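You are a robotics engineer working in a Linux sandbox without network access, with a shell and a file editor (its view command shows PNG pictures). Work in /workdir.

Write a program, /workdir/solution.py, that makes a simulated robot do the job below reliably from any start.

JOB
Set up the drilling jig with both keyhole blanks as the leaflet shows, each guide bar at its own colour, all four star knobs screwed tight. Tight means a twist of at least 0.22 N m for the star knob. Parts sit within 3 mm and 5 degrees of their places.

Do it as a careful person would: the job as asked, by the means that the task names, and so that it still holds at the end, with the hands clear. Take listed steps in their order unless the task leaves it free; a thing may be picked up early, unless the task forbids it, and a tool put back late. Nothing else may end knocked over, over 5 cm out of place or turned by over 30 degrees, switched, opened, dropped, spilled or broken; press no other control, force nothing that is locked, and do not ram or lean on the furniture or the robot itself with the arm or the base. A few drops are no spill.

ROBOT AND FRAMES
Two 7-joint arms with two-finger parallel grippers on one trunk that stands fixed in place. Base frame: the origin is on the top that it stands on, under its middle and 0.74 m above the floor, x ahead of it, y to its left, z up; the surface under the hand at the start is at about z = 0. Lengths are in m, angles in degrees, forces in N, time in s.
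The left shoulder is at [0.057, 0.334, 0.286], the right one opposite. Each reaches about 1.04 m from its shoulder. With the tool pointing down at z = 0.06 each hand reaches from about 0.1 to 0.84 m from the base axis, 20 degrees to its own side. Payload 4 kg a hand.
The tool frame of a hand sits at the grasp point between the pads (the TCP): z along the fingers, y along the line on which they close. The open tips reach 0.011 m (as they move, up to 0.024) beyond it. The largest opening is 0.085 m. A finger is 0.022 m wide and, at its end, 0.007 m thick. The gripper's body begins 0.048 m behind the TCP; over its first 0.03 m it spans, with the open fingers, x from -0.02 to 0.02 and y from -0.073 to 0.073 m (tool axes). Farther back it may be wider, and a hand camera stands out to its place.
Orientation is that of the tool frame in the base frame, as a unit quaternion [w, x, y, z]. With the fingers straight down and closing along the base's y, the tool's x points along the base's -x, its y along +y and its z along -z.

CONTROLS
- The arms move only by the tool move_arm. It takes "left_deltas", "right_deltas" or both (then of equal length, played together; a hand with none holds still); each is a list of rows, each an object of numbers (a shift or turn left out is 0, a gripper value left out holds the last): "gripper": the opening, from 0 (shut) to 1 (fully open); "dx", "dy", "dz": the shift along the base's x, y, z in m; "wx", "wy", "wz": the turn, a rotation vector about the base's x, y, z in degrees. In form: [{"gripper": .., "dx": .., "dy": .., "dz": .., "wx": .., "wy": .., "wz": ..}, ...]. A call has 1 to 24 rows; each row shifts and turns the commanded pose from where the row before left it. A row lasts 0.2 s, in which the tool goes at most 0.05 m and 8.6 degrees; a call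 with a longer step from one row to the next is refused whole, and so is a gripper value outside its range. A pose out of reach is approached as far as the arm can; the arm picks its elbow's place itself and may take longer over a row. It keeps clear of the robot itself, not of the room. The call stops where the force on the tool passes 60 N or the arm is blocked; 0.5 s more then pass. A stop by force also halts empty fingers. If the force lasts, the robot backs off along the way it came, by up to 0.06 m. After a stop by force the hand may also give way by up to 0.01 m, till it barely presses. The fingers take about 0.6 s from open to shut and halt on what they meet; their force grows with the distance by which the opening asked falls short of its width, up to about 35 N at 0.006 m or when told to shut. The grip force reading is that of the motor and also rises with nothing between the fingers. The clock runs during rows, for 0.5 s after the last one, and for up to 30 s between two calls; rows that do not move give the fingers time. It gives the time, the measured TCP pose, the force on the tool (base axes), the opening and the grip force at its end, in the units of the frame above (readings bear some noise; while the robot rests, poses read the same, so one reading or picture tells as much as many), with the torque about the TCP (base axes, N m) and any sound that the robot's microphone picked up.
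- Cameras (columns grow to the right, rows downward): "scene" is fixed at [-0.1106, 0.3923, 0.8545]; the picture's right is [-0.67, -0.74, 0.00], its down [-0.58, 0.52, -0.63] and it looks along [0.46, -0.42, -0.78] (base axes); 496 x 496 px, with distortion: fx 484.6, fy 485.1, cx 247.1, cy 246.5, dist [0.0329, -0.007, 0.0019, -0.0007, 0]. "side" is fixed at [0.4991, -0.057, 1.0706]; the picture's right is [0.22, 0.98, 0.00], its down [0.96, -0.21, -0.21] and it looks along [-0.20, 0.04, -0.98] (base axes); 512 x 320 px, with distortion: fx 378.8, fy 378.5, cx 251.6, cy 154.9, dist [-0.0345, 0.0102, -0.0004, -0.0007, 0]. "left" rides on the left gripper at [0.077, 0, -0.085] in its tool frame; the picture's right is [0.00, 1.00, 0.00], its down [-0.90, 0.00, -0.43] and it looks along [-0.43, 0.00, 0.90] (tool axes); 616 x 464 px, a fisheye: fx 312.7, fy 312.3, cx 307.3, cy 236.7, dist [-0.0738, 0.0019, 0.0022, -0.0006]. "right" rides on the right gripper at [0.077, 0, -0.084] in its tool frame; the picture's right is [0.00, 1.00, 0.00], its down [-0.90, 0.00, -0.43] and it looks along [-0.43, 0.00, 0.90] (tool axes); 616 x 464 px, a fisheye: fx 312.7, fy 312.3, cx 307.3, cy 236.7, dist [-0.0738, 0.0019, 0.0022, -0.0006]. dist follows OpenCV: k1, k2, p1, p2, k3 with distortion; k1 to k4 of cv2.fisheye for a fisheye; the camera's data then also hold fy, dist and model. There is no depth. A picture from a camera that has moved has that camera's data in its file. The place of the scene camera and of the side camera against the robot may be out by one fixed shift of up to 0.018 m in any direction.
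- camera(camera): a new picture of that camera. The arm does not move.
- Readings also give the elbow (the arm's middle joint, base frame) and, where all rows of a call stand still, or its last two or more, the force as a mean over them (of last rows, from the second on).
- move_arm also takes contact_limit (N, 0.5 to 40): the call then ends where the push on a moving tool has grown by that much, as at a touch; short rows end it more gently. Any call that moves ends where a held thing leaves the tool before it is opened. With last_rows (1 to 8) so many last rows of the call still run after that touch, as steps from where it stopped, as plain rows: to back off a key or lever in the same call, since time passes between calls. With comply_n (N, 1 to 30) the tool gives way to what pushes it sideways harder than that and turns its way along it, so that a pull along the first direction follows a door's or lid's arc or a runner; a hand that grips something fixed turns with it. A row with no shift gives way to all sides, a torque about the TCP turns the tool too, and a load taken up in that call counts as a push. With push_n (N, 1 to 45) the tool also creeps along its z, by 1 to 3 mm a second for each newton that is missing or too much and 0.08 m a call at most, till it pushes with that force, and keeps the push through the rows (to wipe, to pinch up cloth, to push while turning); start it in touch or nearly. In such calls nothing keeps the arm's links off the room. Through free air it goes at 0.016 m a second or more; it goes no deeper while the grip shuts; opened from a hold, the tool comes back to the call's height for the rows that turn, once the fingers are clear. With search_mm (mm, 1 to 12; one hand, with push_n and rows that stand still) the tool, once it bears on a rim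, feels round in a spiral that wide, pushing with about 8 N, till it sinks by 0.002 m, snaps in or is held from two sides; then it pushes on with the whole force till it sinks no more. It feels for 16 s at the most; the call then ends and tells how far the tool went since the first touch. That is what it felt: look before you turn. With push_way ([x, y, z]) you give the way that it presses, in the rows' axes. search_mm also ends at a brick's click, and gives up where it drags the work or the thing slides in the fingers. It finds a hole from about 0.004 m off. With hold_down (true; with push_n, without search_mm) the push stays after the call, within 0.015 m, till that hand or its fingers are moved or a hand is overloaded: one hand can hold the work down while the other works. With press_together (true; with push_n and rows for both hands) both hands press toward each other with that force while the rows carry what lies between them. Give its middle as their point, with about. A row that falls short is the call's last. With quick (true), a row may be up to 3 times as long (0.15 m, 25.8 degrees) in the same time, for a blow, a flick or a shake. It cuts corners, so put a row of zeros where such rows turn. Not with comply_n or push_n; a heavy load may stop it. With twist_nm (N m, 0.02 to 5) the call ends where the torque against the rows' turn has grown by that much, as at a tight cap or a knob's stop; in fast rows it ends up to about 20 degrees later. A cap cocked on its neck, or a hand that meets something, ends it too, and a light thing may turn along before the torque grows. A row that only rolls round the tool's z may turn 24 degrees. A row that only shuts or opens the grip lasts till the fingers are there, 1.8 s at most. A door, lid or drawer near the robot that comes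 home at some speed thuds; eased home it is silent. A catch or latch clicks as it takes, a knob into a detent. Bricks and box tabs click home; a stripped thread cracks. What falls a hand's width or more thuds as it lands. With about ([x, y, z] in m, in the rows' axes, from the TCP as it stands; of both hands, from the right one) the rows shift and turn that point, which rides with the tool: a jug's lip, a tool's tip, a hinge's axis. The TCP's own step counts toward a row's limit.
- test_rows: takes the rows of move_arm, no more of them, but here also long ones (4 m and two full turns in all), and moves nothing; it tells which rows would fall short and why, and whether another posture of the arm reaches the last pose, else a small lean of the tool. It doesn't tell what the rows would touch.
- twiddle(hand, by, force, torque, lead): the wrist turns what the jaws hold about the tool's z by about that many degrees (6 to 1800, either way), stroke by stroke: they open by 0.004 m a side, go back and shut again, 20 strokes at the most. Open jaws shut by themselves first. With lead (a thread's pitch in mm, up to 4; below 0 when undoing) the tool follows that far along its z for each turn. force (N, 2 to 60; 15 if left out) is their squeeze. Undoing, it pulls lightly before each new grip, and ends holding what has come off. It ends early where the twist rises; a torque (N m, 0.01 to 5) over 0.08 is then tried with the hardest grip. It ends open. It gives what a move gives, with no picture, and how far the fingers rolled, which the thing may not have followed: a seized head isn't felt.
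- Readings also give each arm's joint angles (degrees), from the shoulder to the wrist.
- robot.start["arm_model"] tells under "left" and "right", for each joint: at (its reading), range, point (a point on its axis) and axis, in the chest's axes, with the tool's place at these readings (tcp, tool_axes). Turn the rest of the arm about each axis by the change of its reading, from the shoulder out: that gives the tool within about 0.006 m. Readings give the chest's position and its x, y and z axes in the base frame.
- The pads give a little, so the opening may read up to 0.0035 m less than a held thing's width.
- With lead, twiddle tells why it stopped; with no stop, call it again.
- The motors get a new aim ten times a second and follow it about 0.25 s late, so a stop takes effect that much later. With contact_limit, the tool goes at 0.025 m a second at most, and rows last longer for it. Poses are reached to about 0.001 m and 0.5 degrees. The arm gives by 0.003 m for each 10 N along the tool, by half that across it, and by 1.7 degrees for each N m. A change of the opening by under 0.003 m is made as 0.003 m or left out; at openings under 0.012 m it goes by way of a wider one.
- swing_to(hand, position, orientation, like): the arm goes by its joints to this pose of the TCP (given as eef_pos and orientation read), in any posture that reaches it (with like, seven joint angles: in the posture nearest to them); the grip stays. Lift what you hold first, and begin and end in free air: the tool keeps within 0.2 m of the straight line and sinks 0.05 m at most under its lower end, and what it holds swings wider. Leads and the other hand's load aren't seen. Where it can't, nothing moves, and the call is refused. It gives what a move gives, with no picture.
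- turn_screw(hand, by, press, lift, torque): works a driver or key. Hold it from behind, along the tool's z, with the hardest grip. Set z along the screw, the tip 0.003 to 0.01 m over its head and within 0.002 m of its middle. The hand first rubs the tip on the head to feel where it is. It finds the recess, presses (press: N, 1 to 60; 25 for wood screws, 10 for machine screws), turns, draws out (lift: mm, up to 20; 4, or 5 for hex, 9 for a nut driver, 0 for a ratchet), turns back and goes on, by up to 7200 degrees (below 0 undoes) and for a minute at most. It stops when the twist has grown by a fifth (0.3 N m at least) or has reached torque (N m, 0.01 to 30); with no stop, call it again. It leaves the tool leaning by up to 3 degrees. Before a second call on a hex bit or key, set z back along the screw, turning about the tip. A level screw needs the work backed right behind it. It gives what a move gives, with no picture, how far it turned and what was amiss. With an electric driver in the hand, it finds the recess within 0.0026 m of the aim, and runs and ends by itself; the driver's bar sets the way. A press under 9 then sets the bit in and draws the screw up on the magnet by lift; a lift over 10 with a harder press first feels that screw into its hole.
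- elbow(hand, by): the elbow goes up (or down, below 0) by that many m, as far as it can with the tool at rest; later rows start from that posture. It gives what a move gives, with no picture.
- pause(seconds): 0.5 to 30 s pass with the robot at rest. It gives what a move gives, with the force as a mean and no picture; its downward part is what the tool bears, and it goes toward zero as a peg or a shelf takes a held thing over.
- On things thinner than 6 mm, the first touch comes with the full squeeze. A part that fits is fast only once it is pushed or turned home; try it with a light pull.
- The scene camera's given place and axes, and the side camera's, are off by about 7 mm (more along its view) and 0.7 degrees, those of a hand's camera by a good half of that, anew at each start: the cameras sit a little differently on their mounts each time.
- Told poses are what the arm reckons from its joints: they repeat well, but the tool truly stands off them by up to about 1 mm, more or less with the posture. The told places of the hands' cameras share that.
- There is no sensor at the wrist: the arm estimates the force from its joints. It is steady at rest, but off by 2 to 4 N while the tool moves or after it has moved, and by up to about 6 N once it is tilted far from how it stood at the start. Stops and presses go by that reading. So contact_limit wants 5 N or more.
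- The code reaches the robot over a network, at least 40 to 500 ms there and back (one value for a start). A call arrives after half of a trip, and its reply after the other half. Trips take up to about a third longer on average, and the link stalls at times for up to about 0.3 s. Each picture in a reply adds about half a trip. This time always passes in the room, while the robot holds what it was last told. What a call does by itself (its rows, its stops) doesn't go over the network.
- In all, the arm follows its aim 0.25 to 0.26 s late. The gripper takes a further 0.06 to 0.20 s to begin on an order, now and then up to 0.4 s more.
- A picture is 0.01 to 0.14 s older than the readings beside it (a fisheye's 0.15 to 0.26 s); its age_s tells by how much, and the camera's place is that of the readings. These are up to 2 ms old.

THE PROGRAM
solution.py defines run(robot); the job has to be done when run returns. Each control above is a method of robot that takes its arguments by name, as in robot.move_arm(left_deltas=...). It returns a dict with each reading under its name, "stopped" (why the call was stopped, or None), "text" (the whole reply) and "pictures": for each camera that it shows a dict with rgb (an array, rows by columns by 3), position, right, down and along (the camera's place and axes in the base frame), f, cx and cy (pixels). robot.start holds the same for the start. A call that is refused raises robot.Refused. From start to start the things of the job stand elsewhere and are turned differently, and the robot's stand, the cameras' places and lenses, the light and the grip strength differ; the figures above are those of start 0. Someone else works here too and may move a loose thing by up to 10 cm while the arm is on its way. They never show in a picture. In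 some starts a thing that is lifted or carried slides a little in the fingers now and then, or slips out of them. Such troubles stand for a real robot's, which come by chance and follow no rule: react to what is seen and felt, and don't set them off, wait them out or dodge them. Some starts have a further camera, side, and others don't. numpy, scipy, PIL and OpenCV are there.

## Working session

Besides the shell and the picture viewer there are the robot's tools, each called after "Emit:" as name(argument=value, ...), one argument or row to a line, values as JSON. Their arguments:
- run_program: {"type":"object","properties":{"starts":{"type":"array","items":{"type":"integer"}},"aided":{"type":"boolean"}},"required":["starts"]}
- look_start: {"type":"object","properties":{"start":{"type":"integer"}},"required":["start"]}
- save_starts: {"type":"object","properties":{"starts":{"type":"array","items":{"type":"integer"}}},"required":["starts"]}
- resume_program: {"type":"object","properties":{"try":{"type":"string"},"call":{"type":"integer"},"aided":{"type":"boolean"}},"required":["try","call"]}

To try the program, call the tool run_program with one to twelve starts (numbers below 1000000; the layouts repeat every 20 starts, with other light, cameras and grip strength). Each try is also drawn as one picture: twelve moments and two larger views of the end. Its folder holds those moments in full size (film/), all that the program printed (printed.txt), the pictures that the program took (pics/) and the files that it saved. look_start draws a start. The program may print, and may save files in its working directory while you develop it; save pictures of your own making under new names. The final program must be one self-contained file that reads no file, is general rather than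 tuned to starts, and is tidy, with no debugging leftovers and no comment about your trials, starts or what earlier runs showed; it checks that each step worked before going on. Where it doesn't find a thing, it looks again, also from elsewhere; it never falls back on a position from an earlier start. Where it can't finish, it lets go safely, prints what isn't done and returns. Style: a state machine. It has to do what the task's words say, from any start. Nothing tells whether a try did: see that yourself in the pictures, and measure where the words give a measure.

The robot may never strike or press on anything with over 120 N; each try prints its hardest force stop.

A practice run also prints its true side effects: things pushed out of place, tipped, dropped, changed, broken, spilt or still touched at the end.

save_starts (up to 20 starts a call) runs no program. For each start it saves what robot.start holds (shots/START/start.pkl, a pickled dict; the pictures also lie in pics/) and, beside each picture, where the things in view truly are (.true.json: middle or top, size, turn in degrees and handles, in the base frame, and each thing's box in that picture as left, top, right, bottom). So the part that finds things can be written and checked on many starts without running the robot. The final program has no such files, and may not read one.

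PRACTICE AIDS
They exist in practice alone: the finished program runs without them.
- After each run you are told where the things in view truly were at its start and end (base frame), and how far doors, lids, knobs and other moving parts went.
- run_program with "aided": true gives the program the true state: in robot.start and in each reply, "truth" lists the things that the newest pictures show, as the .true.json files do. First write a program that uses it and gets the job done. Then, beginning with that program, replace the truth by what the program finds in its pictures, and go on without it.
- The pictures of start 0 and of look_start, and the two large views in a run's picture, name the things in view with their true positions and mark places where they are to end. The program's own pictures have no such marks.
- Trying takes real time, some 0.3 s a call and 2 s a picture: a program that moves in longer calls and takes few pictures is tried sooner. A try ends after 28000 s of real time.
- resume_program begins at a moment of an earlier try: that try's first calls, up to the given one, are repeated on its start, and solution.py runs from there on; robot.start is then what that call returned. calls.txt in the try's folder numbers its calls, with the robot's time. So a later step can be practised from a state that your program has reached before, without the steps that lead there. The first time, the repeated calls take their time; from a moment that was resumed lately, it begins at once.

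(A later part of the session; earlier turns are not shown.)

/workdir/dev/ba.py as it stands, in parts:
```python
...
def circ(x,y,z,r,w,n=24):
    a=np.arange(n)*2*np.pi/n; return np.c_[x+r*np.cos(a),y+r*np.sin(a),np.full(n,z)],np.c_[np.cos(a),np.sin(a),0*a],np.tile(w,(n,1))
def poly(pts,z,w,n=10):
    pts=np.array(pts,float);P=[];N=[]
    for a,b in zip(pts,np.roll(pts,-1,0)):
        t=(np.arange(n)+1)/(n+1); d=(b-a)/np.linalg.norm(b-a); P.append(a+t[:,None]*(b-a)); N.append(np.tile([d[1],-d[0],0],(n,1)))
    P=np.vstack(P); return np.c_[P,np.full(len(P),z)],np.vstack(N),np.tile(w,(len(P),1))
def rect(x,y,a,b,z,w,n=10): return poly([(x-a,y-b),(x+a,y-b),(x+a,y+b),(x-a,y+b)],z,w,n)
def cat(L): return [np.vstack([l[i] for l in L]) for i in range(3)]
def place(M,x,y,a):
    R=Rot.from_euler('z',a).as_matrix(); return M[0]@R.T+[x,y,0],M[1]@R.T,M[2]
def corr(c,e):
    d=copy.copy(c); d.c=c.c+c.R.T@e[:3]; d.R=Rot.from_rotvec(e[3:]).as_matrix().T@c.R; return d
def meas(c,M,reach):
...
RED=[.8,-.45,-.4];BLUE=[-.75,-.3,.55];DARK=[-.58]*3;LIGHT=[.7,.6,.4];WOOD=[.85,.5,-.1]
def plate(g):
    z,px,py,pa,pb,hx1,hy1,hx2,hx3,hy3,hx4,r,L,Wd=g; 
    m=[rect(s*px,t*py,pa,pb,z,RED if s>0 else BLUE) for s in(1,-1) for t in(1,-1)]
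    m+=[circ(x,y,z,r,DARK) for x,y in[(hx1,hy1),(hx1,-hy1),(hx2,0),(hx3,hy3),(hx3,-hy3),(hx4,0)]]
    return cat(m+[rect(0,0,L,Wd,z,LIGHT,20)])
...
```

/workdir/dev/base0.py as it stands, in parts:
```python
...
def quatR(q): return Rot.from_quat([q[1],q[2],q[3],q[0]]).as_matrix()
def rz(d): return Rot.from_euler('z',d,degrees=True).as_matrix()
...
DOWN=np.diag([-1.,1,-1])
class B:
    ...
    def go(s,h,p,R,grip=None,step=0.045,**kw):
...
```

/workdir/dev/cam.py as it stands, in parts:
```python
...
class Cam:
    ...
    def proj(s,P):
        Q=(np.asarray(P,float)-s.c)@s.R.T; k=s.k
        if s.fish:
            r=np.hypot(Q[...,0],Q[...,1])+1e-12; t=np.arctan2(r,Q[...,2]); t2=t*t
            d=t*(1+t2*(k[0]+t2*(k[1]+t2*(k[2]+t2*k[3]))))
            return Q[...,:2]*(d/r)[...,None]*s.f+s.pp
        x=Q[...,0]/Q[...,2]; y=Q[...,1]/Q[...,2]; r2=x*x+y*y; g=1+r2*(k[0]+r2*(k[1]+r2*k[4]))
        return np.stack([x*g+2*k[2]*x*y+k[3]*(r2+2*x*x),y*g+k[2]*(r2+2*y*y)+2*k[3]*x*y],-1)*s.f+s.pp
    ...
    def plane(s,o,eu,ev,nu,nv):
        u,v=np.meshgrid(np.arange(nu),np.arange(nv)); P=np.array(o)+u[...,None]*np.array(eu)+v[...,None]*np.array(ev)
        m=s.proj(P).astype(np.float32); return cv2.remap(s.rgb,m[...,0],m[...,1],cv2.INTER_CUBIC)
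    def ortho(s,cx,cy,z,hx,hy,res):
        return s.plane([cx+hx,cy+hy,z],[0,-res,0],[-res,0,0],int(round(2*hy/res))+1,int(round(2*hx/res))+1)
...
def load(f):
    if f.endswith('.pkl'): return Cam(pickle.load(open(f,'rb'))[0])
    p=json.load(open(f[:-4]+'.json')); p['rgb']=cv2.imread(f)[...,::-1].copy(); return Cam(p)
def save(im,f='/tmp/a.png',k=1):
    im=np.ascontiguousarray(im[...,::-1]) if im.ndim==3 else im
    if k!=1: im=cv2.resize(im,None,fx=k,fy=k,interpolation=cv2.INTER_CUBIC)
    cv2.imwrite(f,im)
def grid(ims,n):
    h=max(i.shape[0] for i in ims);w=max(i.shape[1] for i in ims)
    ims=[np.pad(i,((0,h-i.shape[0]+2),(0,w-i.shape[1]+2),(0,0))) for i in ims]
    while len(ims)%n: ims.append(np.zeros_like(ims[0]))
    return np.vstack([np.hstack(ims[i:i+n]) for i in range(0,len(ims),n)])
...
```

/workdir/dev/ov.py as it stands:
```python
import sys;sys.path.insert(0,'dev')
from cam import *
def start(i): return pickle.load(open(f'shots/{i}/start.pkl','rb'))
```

View /tmp/a.png

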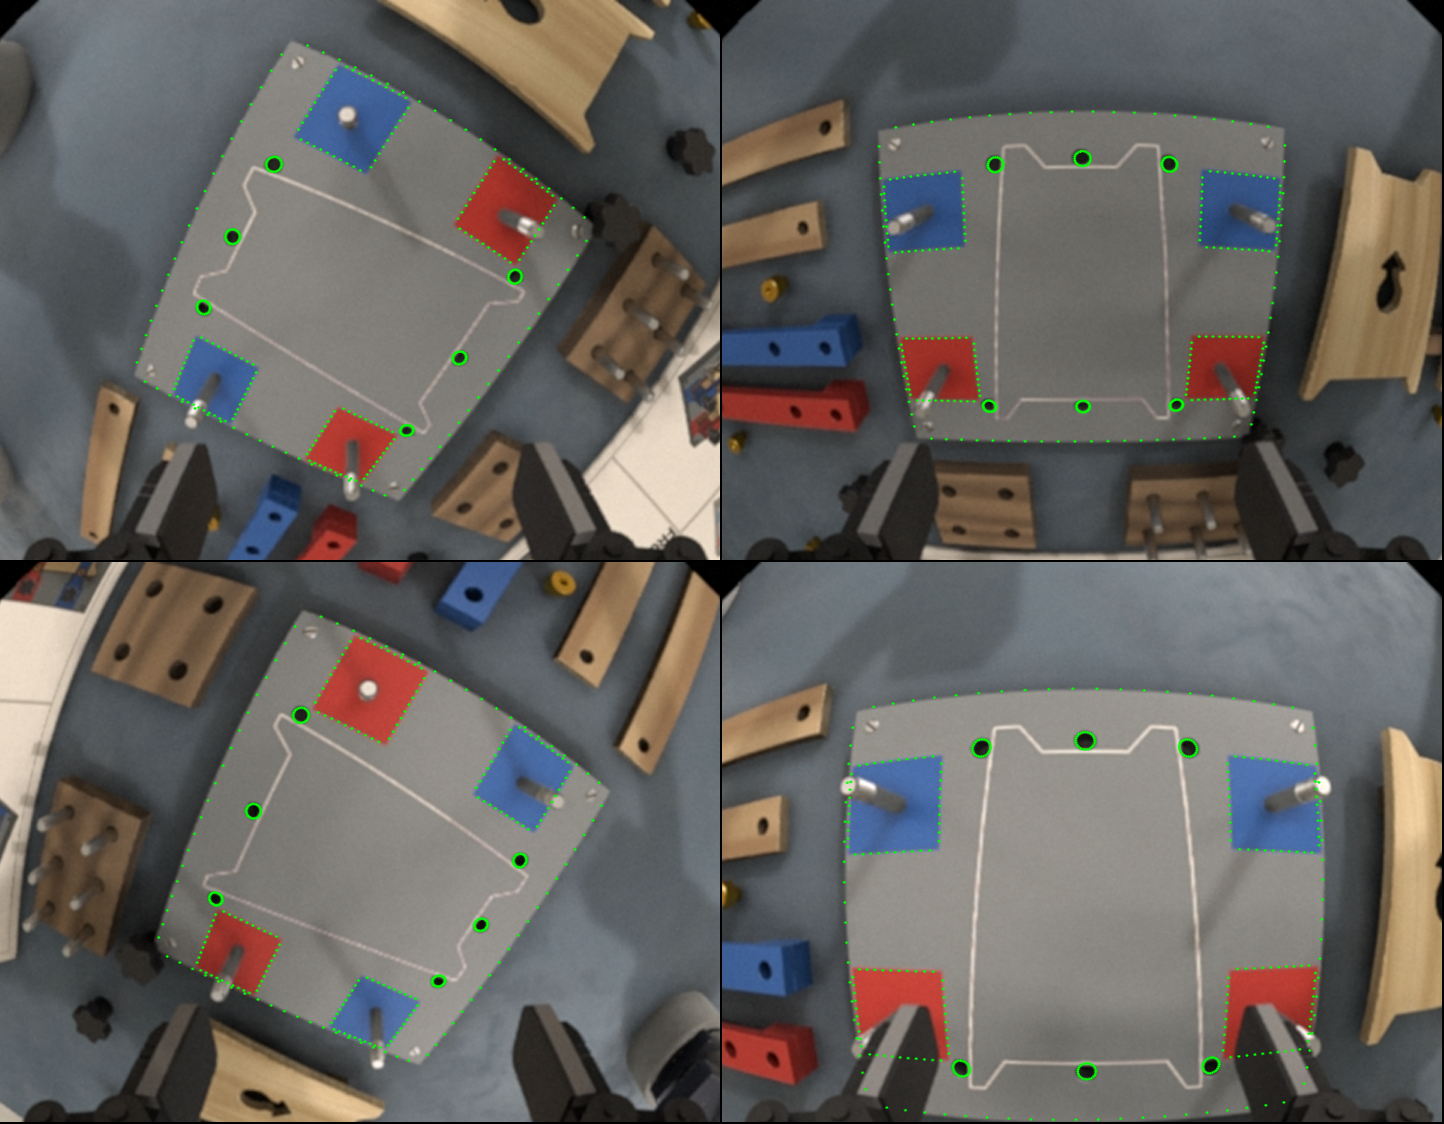

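```bash
cd /workdir; cat > dev/ba2.py <<'E'
from ba import *
np.set_printoptions(suppress=True,precision=2,linewidth=170)
x=np.load('dev/he0.npy')
names='rot0 rot1 rot2 rot3 tilt0 tilt1 tilt2 tilt3'.split()
cams=[load(f'runs/006_start0/{n}.pkl') for n in names]+[load(f'runs/004_start0/{n}.pkl') for n in 'plate1 plate4'.split()]
n=len(cams); E=np.tile(x[:6],(n,1)); g=x[9:].copy()
def mk(c,e,k):
    d=corr(c,e); d.f=c.f*(1+k[[0,1]]); d.pp=c.pp+k[2:4]*1e3; d.k=np.array(c.k)+[k[4],0,0,0]; return d
for freek in (0,1):
  y=np.r_[E.ravel(),g,np.zeros(5)]
  for reach in (3,2,2):
    Ms=[meas(mk(c,y[6*i:6*i+6],y[-5:]),place(plate(y[6*n:-5]),*x[6:9]),reach) for i,c in enumerate(cams)]
    def res(y,sep=False):
        P=place(plate(y[6*n:-5]),*x[6:9])[0]
        r=[((mk(c,y[6*i:6*i+6],y[-5:]).proj(P)-u)*nn).sum(1)[ok] for i,(c,(u,nn,ok)) in enumerate(zip(cams,Ms))]
        return r if sep else np.r_[np.concatenate(r),(y[6*n:6*n+3]-g[:3])*[1e5,0,1e5],y[-5:]*(0 if freek else 1e5)]
    y=least_squares(res,y,loss='cauchy',f_scale=.3,x_scale=1e-3).x
  print(y[6*n:]*1e3,[round(float(np.median(abs(r))),2) for r in res(y,True)])
  if not freek: print(y[:6*n].reshape(n,6)*1e3)
E
python3 dev/ba2.py
```

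```text
[ 18.3   46.41  83.93  20.66  22.53  70.5   56.07  70.33 -69.18  43.98 -70.94   4.    95.79 108.31   0.    -0.     0.     0.    -0.  ] [0.21, 0.23, 0.22, 0.23, 0.24, 0.23, 0.24, 0.24, 0.23, 0.24]
[[ -0.91  -2.11   0.05   9.54   3.77 -14.6 ]
 [ -1.66  -1.5    0.08   8.46   9.19 -15.53]
 [ -2.68  -0.94  -0.49  10.47  11.92 -12.12]
 [ -3.43  -3.16   0.07   3.84  14.09 -17.11]
 [ -1.22  -1.62  -0.29  12.79   2.78 -17.52]
 [ -1.34  -1.54   0.18  12.5    2.55 -18.18]
 [ -3.45  -2.13  -0.72  10.62  11.71 -18.07]
 [ -2.75  -3.03  -0.38   3.76   7.02 -14.99]
 [ -0.27  -1.41  -0.4    8.66   3.36 -18.5 ]
 [ -2.21  -1.88  -1.44   8.46   5.17 -15.51]]
[ 18.3   46.41  83.93  20.67  22.54  70.5   56.05  70.32 -69.19  43.99 -70.96   4.    95.83 108.31   2.94   2.48   0.73  -0.1   -1.88] [0.22, 0.23, 0.22, 0.24, 0.24, 0.24, 0.24, 0.24, 0.23, 0.23]
```

```bash
cd /workdir; cat > dev/ba3.py <<'E'
from ba import *
np.set_printoptions(suppress=True,precision=2,linewidth=190)
def bar(g,w): z,L,Wd,s,rs,b,rb=g; return cat([rect(0,0,Wd,L,z,w,20)]+[circ(0,k*s,z,rs,-np.array(w)*.6-.3) for k in(1,-1)]+[circ(0,k*b,z,rb,-np.array(w)*.8-.2) for k in(1,-1)])
def strip(g): z,L,Wd,s,rs=g; return cat([rect(0,0,Wd,L,z,WOOD,20)]+[circ(0,k*s,z,rs,-np.array(WOOD)) for k in(1,-1)])
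def blank(g):
    z,L,w1,w2,a1,b1,d1,a2,b2,d2,nk,kx,kr=g
    h=[(L,w1),(L,a1),(d1,b1)];l=[(-d2,b2),(-L,a2),(-L,w2)]
    pts=[(x,-y) for x,y in h]+h[::-1]+l[::-1]+[(x,-y) for x,y in l]
    pts=pts
    P,N,W=circ(kx,0,z,kr,-np.array(WOOD)); k=N[:,0]>-0.3
    neck=(np.array([[x,s*nk,z] for s in(1,-1) for x in(-.0075,-.0065,-.0055)]),np.array([[0,s,0.] for s in(1,-1) for x in range(3)]),-np.tile(WOOD,(6,1)))
    return cat([poly(pts,z,WOOD,8),(P[k],N[k],W[k]),neck])
G=dict(plate=np.array([16,47,85,21,23,71.5,57,71.5,-70,44.5,-72,4.1,97,110]),red=np.array([29,95,12,82,4.7,45,5.4]),blue=np.array([29,95,12,82,4.7,37,5.4]),strip=np.array([10,95,15,82,4.7]),blank=np.array([28,80,53,38.5,46,36,66.5,27.5,18,68,6,7,11.7]))
F=dict(plate=plate,red=lambda g:bar(g,RED),blue=lambda g:bar(g,BLUE),strip=strip,blank=blank)
pose=dict(plate=[.315,-.01,0],red=[.39,-.255,0],blue=[.342,-.25,0],strip=[.27,-.265,np.radians(1)],blank=[.3,.183,0])
obs=[(f'006_start0/{n}',['plate']) for n in 'rot0 rot1 rot2 rot3 tilt0 tilt1 tilt2 tilt3'.split()]+[('004_start0/plate1',['plate']),('004_start0/plate4',['plate']),('006_start0/strip',['strip','blue']),('006_start0/blue',['blue','red','strip']),('006_start0/red',['red','blue']),('006_start0/blank',['blank']),('004_start0/blank1',['blank']),('004_start0/bars1',['blue'])]
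cams=[load(f'runs/{n}.pkl') for n,_ in obs]; n=len(cams)
idx={};v=[np.r_[-.003,-.002,-.003,0,0,0],np.zeros(6*n)];o=6+6*n
for k in G: idx[k]=o; v+=[pose[k],G[k]*1e-3]; o+=3+len(G[k])
y0=np.concatenate(v); y=y0.copy()
def model(y,k): o=idx[k]; return place(F[k](y[o+3:o+3+len(G[k])]),*y[o:o+3])
def camy(y,i): return corr(corr(cams[i],y[:6]),y[6+6*i:12+6*i])
for it,reach in enumerate((12,7,4,2.5,2)):
    Ms=[[meas(camy(y,i),model(y,k),reach) for k in obs[i][1]] for i in range(n)]
    w=np.zeros(len(y)); w[6:6+6*n]=np.tile([2e3]*3+[700]*3,n)
    for k,o in idx.items():
        w[o+3:o+3+len(G[k])]=3e3 if it<2 else 10
        if k!='plate': w[o:o+4]=[3e3,3e3,3e2,3e4]
    def res(y,sep=False):
        P={k:model(y,k)[0] for k in G}
        r=[((camy(y,i).proj(P[k])-u)*nn).sum(1)[ok] for i in range(n) for k,(u,nn,ok) in zip(obs[i][1],Ms[i])]
        if sep: return r
        r=np.concatenate(r); s=max(.3,reach/5)
        return np.r_[np.sign(r)*np.sqrt(np.log1p((r/s)**2)),(y-y0)*w]
    y=least_squares(res,y,x_scale=1e-3,max_nfev=12).x
print('he',y[:6]*1e3); print(y[6:6+6*n].reshape(n,6)*1e3)
for k,o in idx.items(): print(k,y[o:o+3]*1e3,y[o+3:o+3+len(G[k])]*1e3)
print([round(float(np.median(abs(r))),2) for r in res(y,True)]); np.save('dev/he0.npy',y[:6])
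E
time python3 dev/ba3.py
```

```text
he [-0.56 -1.73 -3.47  9.05 -0.74  2.91]
[[ 0.27  0.1   0.18 -0.37 -1.87  2.01]
 [ 0.45  0.63  0.1  -0.78  0.86  0.4 ]
 [ 0.44  0.74 -0.49 -0.5   1.01  2.67]
 [-0.03  0.05  0.21 -2.29  2.78 -1.86]
 [ 0.09 -0.35  0.29  2.33  1.88  0.4 ]
 [-0.37 -0.35  0.75  2.02  0.67 -0.37]
 [-0.47 -0.18 -0.13  1.37  0.53 -3.49]
 [-0.51 -0.38  0.23 -2.42 -2.63 -0.64]
 [ 0.67  0.14 -0.   -0.14  1.73 -0.52]
 [-0.24  0.04 -0.88 -0.07 -2.06  0.65]
 [-0.08  0.14  0.2  -0.75  0.23 -0.26]
 [-0.57 -0.69 -0.43  1.85 -1.31  0.7 ]
 [ 0.21 -0.13 -0.08 -0.28 -1.25  0.08]
 [-0.07  0.22  0.02  0.1   0.32 -0.21]
 [ 0.11 -0.58 -0.04  0.74 -0.3  -0.  ]
 [ 0.12  0.62  0.07 -0.81 -0.59  0.45]]
plate [313.47 -10.27   1.55] [ 19.31  46.86  84.75  20.86  22.75  71.17  56.63  71.06 -69.84  44.39 -71.6    4.04  96.75 109.37]
red [ 389.87 -254.95   -4.65] [29.   94.97 12.21 82.    4.47 45.26  5.21]
blue [ 342.07 -249.86    0.93] [29.   95.09 12.76 82.07  4.54 36.99  5.21]
strip [ 270.09 -265.05   25.03] [10.   95.19 15.01 82.01  4.52]
blank [300.22 182.86  -1.1 ] [28.   80.   52.92 39.04 45.94 36.12 66.22 27.95 18.01 68.05  6.05  7.98 11.45]
[0.24, 0.23, 0.24, 0.26, 0.23, 0.25, 0.24, 0.28, 0.23, 0.24, 0.17, 0.21, 0.21, 0.28, 0.16, 0.11, 0.26, 0.18, 0.15, 0.18]
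real	0m24.443s
user	0m33.413s
sys	0m0.180s
```

```bash
cd /workdir; python3 -c "
import sys;sys.path.insert(0,'dev')
from ov import *
g=lambda im:(255*(im/255.)**0.6).astype(np.uint8)
def gr(im,u0,v0,st=50):
    o=im.copy()
    for u in range(u0%st,im.shape[1],st): cv2.line(o,(u,0),(u,999),(255,0,0) if u==u0 else (0,255,0),1)
    for v in range(v0%st,im.shape[0],st): cv2.line(o,(0,v),(999,v),(255,0,0) if v==v0 else (0,255,0),1)
    return cv2.addWeighted(im,0.75,o,0.25,0)
ims=[]
for i in (2,3,14,10):
    c=Cam(start(i)['pictures']['scene']); print(i,c.c)
    ims.append(gr(g(c.plane([-0.2,0,0.45],[.001,0,0],[0,0,-.001],350,500)),200,450))
for i,k,z in ((0,'scene',0.1),(1,'scene',0.1),(6,'side',0.1),(0,'side',0.1)):
    c=Cam(start(i)['pictures'][k]); print(i,c.c)
    ims.append(gr(g(c.ortho(0,0,z,0.15,0.175,.001)),175,150))
save(np.vstack([grid(ims[:4],4)[:,:1400],grid(ims[4:],4)[:,:1400]]))
"
```

```text
2 [ 0.6007 -0.5824  0.6774]
3 [ 0.5883 -0.6532  0.636 ]
14 [0.6083 0.5664 0.9385]
10 [ 0.6198 -0.4051  0.8757]
0 [-0.1106  0.3923  0.8545]
1 [-0.1627 -0.3433  0.8553]
6 [-0.095   0.1906  1.087 ]
0 [ 0.4991 -0.057   1.0706]
```

View /tmp/a.png

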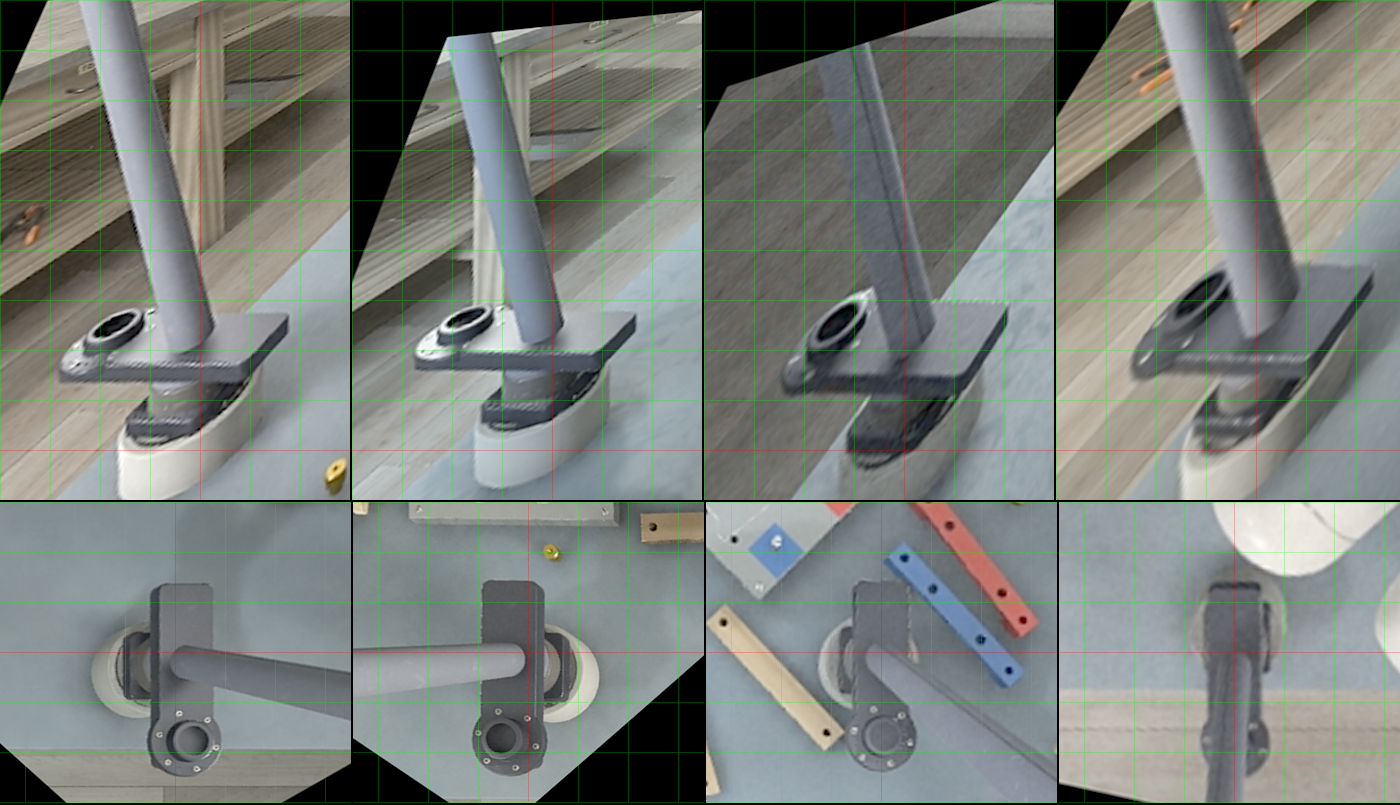

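```bash
cd /workdir; cat dev/base0.py > solution.py; cat >> solution.py <<'E'
def run(robot):
    b=B(robot); h='right'
    def show(t): print(t,b.st['clock'],b.st['right_joint angles'],b.st['right_eef_pos'],b.st['right_elbow'],b.st['stopped'])
    b.go('left',[0.25,0.55,0.33],rz(30)@DOWN)
    b.go(h,[0.32,-0.01,0.17],DOWN)
    b.st=robot.move_arm(right_deltas=[{'wz':-20}]*6); show('roll')
    print({k:v for k,v in b.st.items() if k not in robot.start})
    b.st=robot.move_arm(right_deltas=[{'wz':8}]*15); show('roll')
    b.st=robot.move_arm(right_deltas=[{'wz':-8,'dz':0.001}]*15); show('roll+')
    b.st=robot.elbow(hand=h,by=0.2); show('elbow'); print(b.st['text'][-200:])
    q=list(b.st['right_joint angles']); q[6]+=100
    R=rz(100)@quatR(b.st['right_orientation']); o=Rot.from_matrix(R).as_quat()
    b.st=robot.swing_to(hand=h,position=b.st['right_eef_pos'],orientation=[o[3],o[0],o[1],o[2]],like=q); show('swing')
    b.st=robot.swing_to(hand=h,position=b.st['right_eef_pos'],orientation=[o[3],o[0],o[1],o[2]],like=[50,20,0,100,0,50,100]); show('swing')
    for rows in ([{'dx':-0.3,'dz':-0.1}],[{'dx':0.05},{'dx':0.5}],[{'wz':170}],[{'dx':0.01}],[{'dx':-0.12,'dy':0.55,'dz':0.12}]):
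        r=robot.test_rows(right_deltas=rows); print({k:v for k,v in r.items() if k!='pictures' and not k.startswith(('left','right','chest'))})
    for i in range(4):
        b.go(h,[0.3,-0.4,0.14],rz(-150)@DOWN); b.go(h,[0.4,0.1,0.14],rz(0)@DOWN)
    b.go(h,[0.315,-0.01,0.06],DOWN,0)
    b.go(h,[0.315,-0.01,0.048],DOWN,0)
    b.go(h,[0.315,-0.01,0.035],DOWN,0,step=0.001,contact_limit=6); print(b.st['right_eef_pos'],b.st['right_wrist_force'])
    b.go(h,[0.315,-0.01,0.1],DOWN,0)
    b.go(h,[0.48,-0.085,0.1],DOWN,0);b.go(h,[0.48,-0.085,0.05],DOWN,0)
    b.go(h,[0.48,-0.085,0.03],DOWN,0,step=0.001,contact_limit=6); print(b.st['right_eef_pos'],b.st['right_wrist_force'])
    b.go(h,[0.48,-0.085,0.12],DOWN,0);b.go(h,[0.36,-0.092,0.12],DOWN,0);b.go(h,[0.36,-0.092,0.105],DOWN,0)
    b.go(h,[0.36,-0.092,0.085],DOWN,0,step=0.001,contact_limit=6); print(b.st['right_eef_pos'],b.st['right_wrist_force'])
    b.go(h,[0.36,-0.092,0.15],DOWN,0)
E
```

```text
(no output)
```

Emit:
run_program(
  starts=[0],
)

```text
start 0: the program ran to its end; ended at 85 s after 33 calls; force stops 0; side effects: none; picture: runs/007_start0/film.png
truly, at the start (base frame, m): locating pin middle [0.462, 0.111, 0.028], turned -90.0 degrees; locating pin middle [0.462, 0.075, 0.028], turned -90.0 degrees; locating pin middle [0.462, 0.039, 0.028], turned -90.0 degrees; locating pin middle [0.498, 0.111, 0.028], turned -90.0 degrees; locating pin middle [0.498, 0.075, 0.028], turned -90.0 degrees; locating pin middle [0.498, 0.039, 0.028], turned -90.0 degrees; backing strip middle [0.209, -0.243, 0.005], turned 91.0 degrees; keyhole blank middle [0.3, 0.183, 0.023], turned -90.0 degrees; blue guide bar middle [0.342, -0.25, 0.014], turned -90.0 degrees; drill bush middle [0.414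, 0.299, 0.011], turned -158.0 degrees; drill bush middle [0.437, -0.312, 0.011], turned 65.0 degrees; backing strip middle [0.27, -0.265, 0.005], turned -89.0 degrees; keyhole blank middle [0.3, 0.307, 0.023], turned 90.0 degrees; red guide bar middle [0.39, -0.255, 0.014], turned -90.0 degrees; drill bush middle [0.304, -0.213, 0.011], turned -100.0 degrees; drill bush middle [0.561, -0.274, 0.011], turned 125.0 degrees
truly, at the end (base frame, m): locating pin middle [0.462, 0.111, 0.028], turned -90.0 degrees; locating pin middle [0.462, 0.075, 0.028], turned -90.0 degrees; locating pin middle [0.462, 0.039, 0.028], turned -90.0 degrees; locating pin middle [0.498, 0.111, 0.028], turned -90.0 degrees; locating pin middle [0.498, 0.075, 0.028], turned -90.0 degrees; locating pin middle [0.498, 0.039, 0.028], turned -90.0 degrees; backing strip middle [0.209, -0.243, 0.005], turned 91.0 degrees; keyhole blank middle [0.3, 0.183, 0.023], turned -90.0 degrees; blue guide bar middle [0.342, -0.25, 0.014], turned -90.0 degrees; drill bush middle [0.414, 0.299, 0.011], turned -158.0 degrees; drill bush middle [0.437, -0.312, 0.011], turned 65.0 degrees; backing strip middle [0.27, -0.265, 0.005], turned -89.0 degrees; keyhole blank middle [0.3, 0.307, 0.023], turned 90.0 degrees; red guide bar middle [0.39, -0.255, 0.014], turned -90.0 degrees; drill bush middle [0.304, -0.213, 0.011], turned -100.0 degrees; drill bush middle [0.561, -0.274, 0.011], turned 125.0 degrees
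, 77.9, 10.3, 61.5, 121.0]
right t 38.1 err [-0.9 -1.8 -0.5] [-0.17  0.19 -0.34] [] [12.6, 9.1, 33.5, 135.8, -8.0, 37.0, 56.7]
right t 42.5 err [ 0.1  0.6 -0.6] [-0.11  0.46  0.11] [] [44.2, 42.1, -13.1, 77.8, 9.6, 61.6, 121.5]
right t 47.1 err [-0.4  0.5 -0.2] [-0.22 -0.06  0.13] [] [13.5, 8.9, 33.9, 135.9, -8.0, 36.8, 56.6]
right t 51.5 err [ 0.1  0.1 -0.5] [-0.23  0.    0.11] [] [44.0, 42.0, -13.8, 78.2, 10.6, 61.3, 120.6]
right t 56.0 err [-1.1  0.1 -0.4] [-0.25  0.05 -0.2 ] [] [13.0, 8.8, 33.3, 136.0, -7.7, 36.8, 55.9]
right t 60.5 err [-0.5  0.6 -0.5] [-0.23  0.23  0.34] [] [43.9, 42.0, -13.9, 78.1, 10.5, 61.4, 120.9]
right t 61.9 err [ 0.1 -1.1  0.5] [ 0.34 -0.46 -0.23] [] [42.9, 34.9, -11.8, 113.0, 12.6, 32.8, 116.7]
right t 62.7 err [ 0.8  0.4 -1.1] [-0.11  0.   -0.23] [] [43.2, 37.0, -11.4, 112.4, 13.1, 32.0, 116.3]
stopped stopped in row 9 (right hand): the force on the tool changed by as much as was asked; the commanded pose now lies on the row's line, as far along as the tool got
right t 65.2 err [-0.2  0.8  6.1] [-0.11  0.11 -0.11] [] [43.4, 37.7, -11.3, 112.7, 13.4, 31.0, 115.9]
[0.3148, -0.0092, 0.0411] [0.2, 0.1, 2.0]
right t 66.5 err [-0.2  0.3  0.6] [ 0.11 -0.11  0.34] [] [40.8, 30.7, -14.8, 110.2, 11.6, 40.4, 117.8]
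right t 68.9 err [-0.4  0.6  0.8] [ 0.11  0.   -0.11] [] [21.0, 38.2, -14.3, 94.8, 11.7, 48.5, 139.7]
right t 70.7 err [ 0.5 -0.8 -0.8] [ 0.11  0.   -0.11] [] [21.5, 43.2, -13.3, 97.0, 13.7, 41.4, 138.3]
stopped stopped in row 15 (right hand): the force on the tool changed by as much as was asked; the commanded pose now lies on the row's line, as far along as the tool got
right t 74.3 err [ 0.5 -0.9  8.9] [ 0.11  0.11 -0.11] [] [21.6, 44.3, -13.2, 97.2, 14.1, 40.1, 137.9]
[0.4805, -0.0859, 0.0389] [0.9, 0.5, 0.0]
right t 76.1 err [-0.2 -0.3 -0.6] [-0.23  0.11  0.34] [] [19.7, 36.8, -16.4, 93.5, 12.6, 51.6, 139.4]
right t 77.5 err [-0.1  0.5  0.3] [-0.23 -0.23 -0.11] [] [25.8, 26.2, -17.1, 113.8, 11.7, 41.5, 129.9]
right t 79.1 err [ 0.7 -0.4  0.4] [ 0.23  0.23 -0.11] [] [25.4, 28.0, -17.0, 114.6, 12.1, 39.1, 129.9]
stopped stopped in row 18 (right hand): the force on the tool changed by as much as was asked; the commanded pose now lies on the row's line, as far along as the tool got
right t 83.4 err [ 1.2 -0.4  5.5] [0.   0.   0.23] [] [26.2, 29.8, -16.2, 115.4, 13.6, 36.5, 128.8]
[0.3612, -0.0924, 0.0905] [1.3, -0.3, 1.1]
right t 84.4 err [-1.   0.3  0.2] [ 0.   -0.11  0.23] [] [23.6, 23.1, -19.6, 111.6, 10.5, 46.8, 131.3]
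```

```bash
cd /workdir; head -22 runs/007_start0/printed.txt | cut -c1-700
```

```text
left t 2.4 err [-0.8  0.1  0.3] [ 0.14 -0.08 -0.09] [] [-119.4, 33.8, -109.6, 103.2, 31.7, 89.5, 155.9]
right t 4.0 err [-0.8 -0.2  0.3] [-0.11 -0.11  0.  ] [] [40.9, 23.8, -13.7, 104.7, 7.1, 52.4, 122.2]
roll 6.2 [98.1, 41.2, 76.4, 106.8, -43.5, 68.4, 53.0] [0.3197, -0.0097, 0.1699] [0.03, -0.0498, 0.5991] None
{"right joints allow a turn about the tool's z of": [250.0, -230.0]}
roll 9.8 [82.1, 27.2, 44.5, 106.2, -22.9, 56.0, 152.5] [0.3203, -0.0105, 0.1705] [0.0941, -0.137, 0.658] None
roll+ 13.5 [98.8, 40.1, 77.5, 105.1, -41.5, 70.3, 51.5] [0.3199, -0.0096, 0.1852] [0.0281, -0.0561, 0.604] None
elbow 15.8 [75.9, 23.8, 34.4, 104.5, -15.5, 56.5, 25.1] [0.3199, -0.0103, 0.1852] [0.1079, -0.164, 0.669] None
t_elbow: [0.1079, -0.164, 0.669]
right hand out of reach, approached as far as the arm can: row 1
chest position: [0.0001, -0.0, 0.2859]
chest axes: [[1.0, 0.0, 0.0], [0.0, 1.0, 0.0], [0.0, 0.0, 1.0]]
swing 21.6 [71.8, 22.8, 28.9, 104.8, -13.4, 55.5, 123.0] [0.3198, -0.0103, 0.1852] [0.1177, -0.1751, 0.6731] None
swing 24.1 [46.1, 21.9, -6.2, 103.6, 2.9, 54.4, 106.6] [0.3202, -0.0105, 0.1853] [0.1721, -0.2209, 0.6759] None
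{'stopped': None, 'text': "right hand would fall short: row 1 (row 1: the arm would meet the robot's body; short by 0.068 m and 0.0 degrees; no clear posture reaches the last pose from here; it does with the tool turned by [-13.0, 27.0, 0.0] degrees about the base axes)"}
{'stopped': None, 'text': 'right hand would fall short: row 2 (row 2: joint 4 at its end (1 is at the shoulder); short by 0.178 m and 0.0 degrees; no clear posture reaches the last pose from here)'}
{'stopped': None, 'text': 'right hand would fall short: row 1 (row 1: joint 6, 7 at its end (1 is at the shoulder); short by 0.001 m and 33.0 degrees; another posture of the arm reaches the last pose)'}
{'stopped': None, 'text': 'every row is in reach', 'every row is in reach': ''}
{'stopped': None, 'text': 'right hand would fall short: row 1 (row 1: joint 4 at its end (1 is at the shoulder); short by 0.224 m and 0.0 degrees; no clear posture reaches the last pose from here)'}
right t 29.0 err [-1.1  0.3 -0.8] [-0.19 -0.17 -0.09] [] [10.6, 8.6, 30.5, 136.2, -7.0, 36.3, 55.1]
right t 33.5 err [ 0.5  0.7 -0.3] [-0.23  0.11  0.23] [] [44.2, 42.0, -13.4, 77.9, 10.3, 61.5, 121.0]
right t 38.1 err [-0.9 -1.8 -0.5] [-0.17  0.19 -0.34] [] [12.6, 9.1, 33.5, 135.8, -8.0, 37.0, 56.7]
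right t 42.5 err [ 0.1  0.6 -0.6] [-0.11  0.46  0.11] [] [44.2, 42.1, -13.1, 77.8, 9.6, 61.6, 121.5]
```

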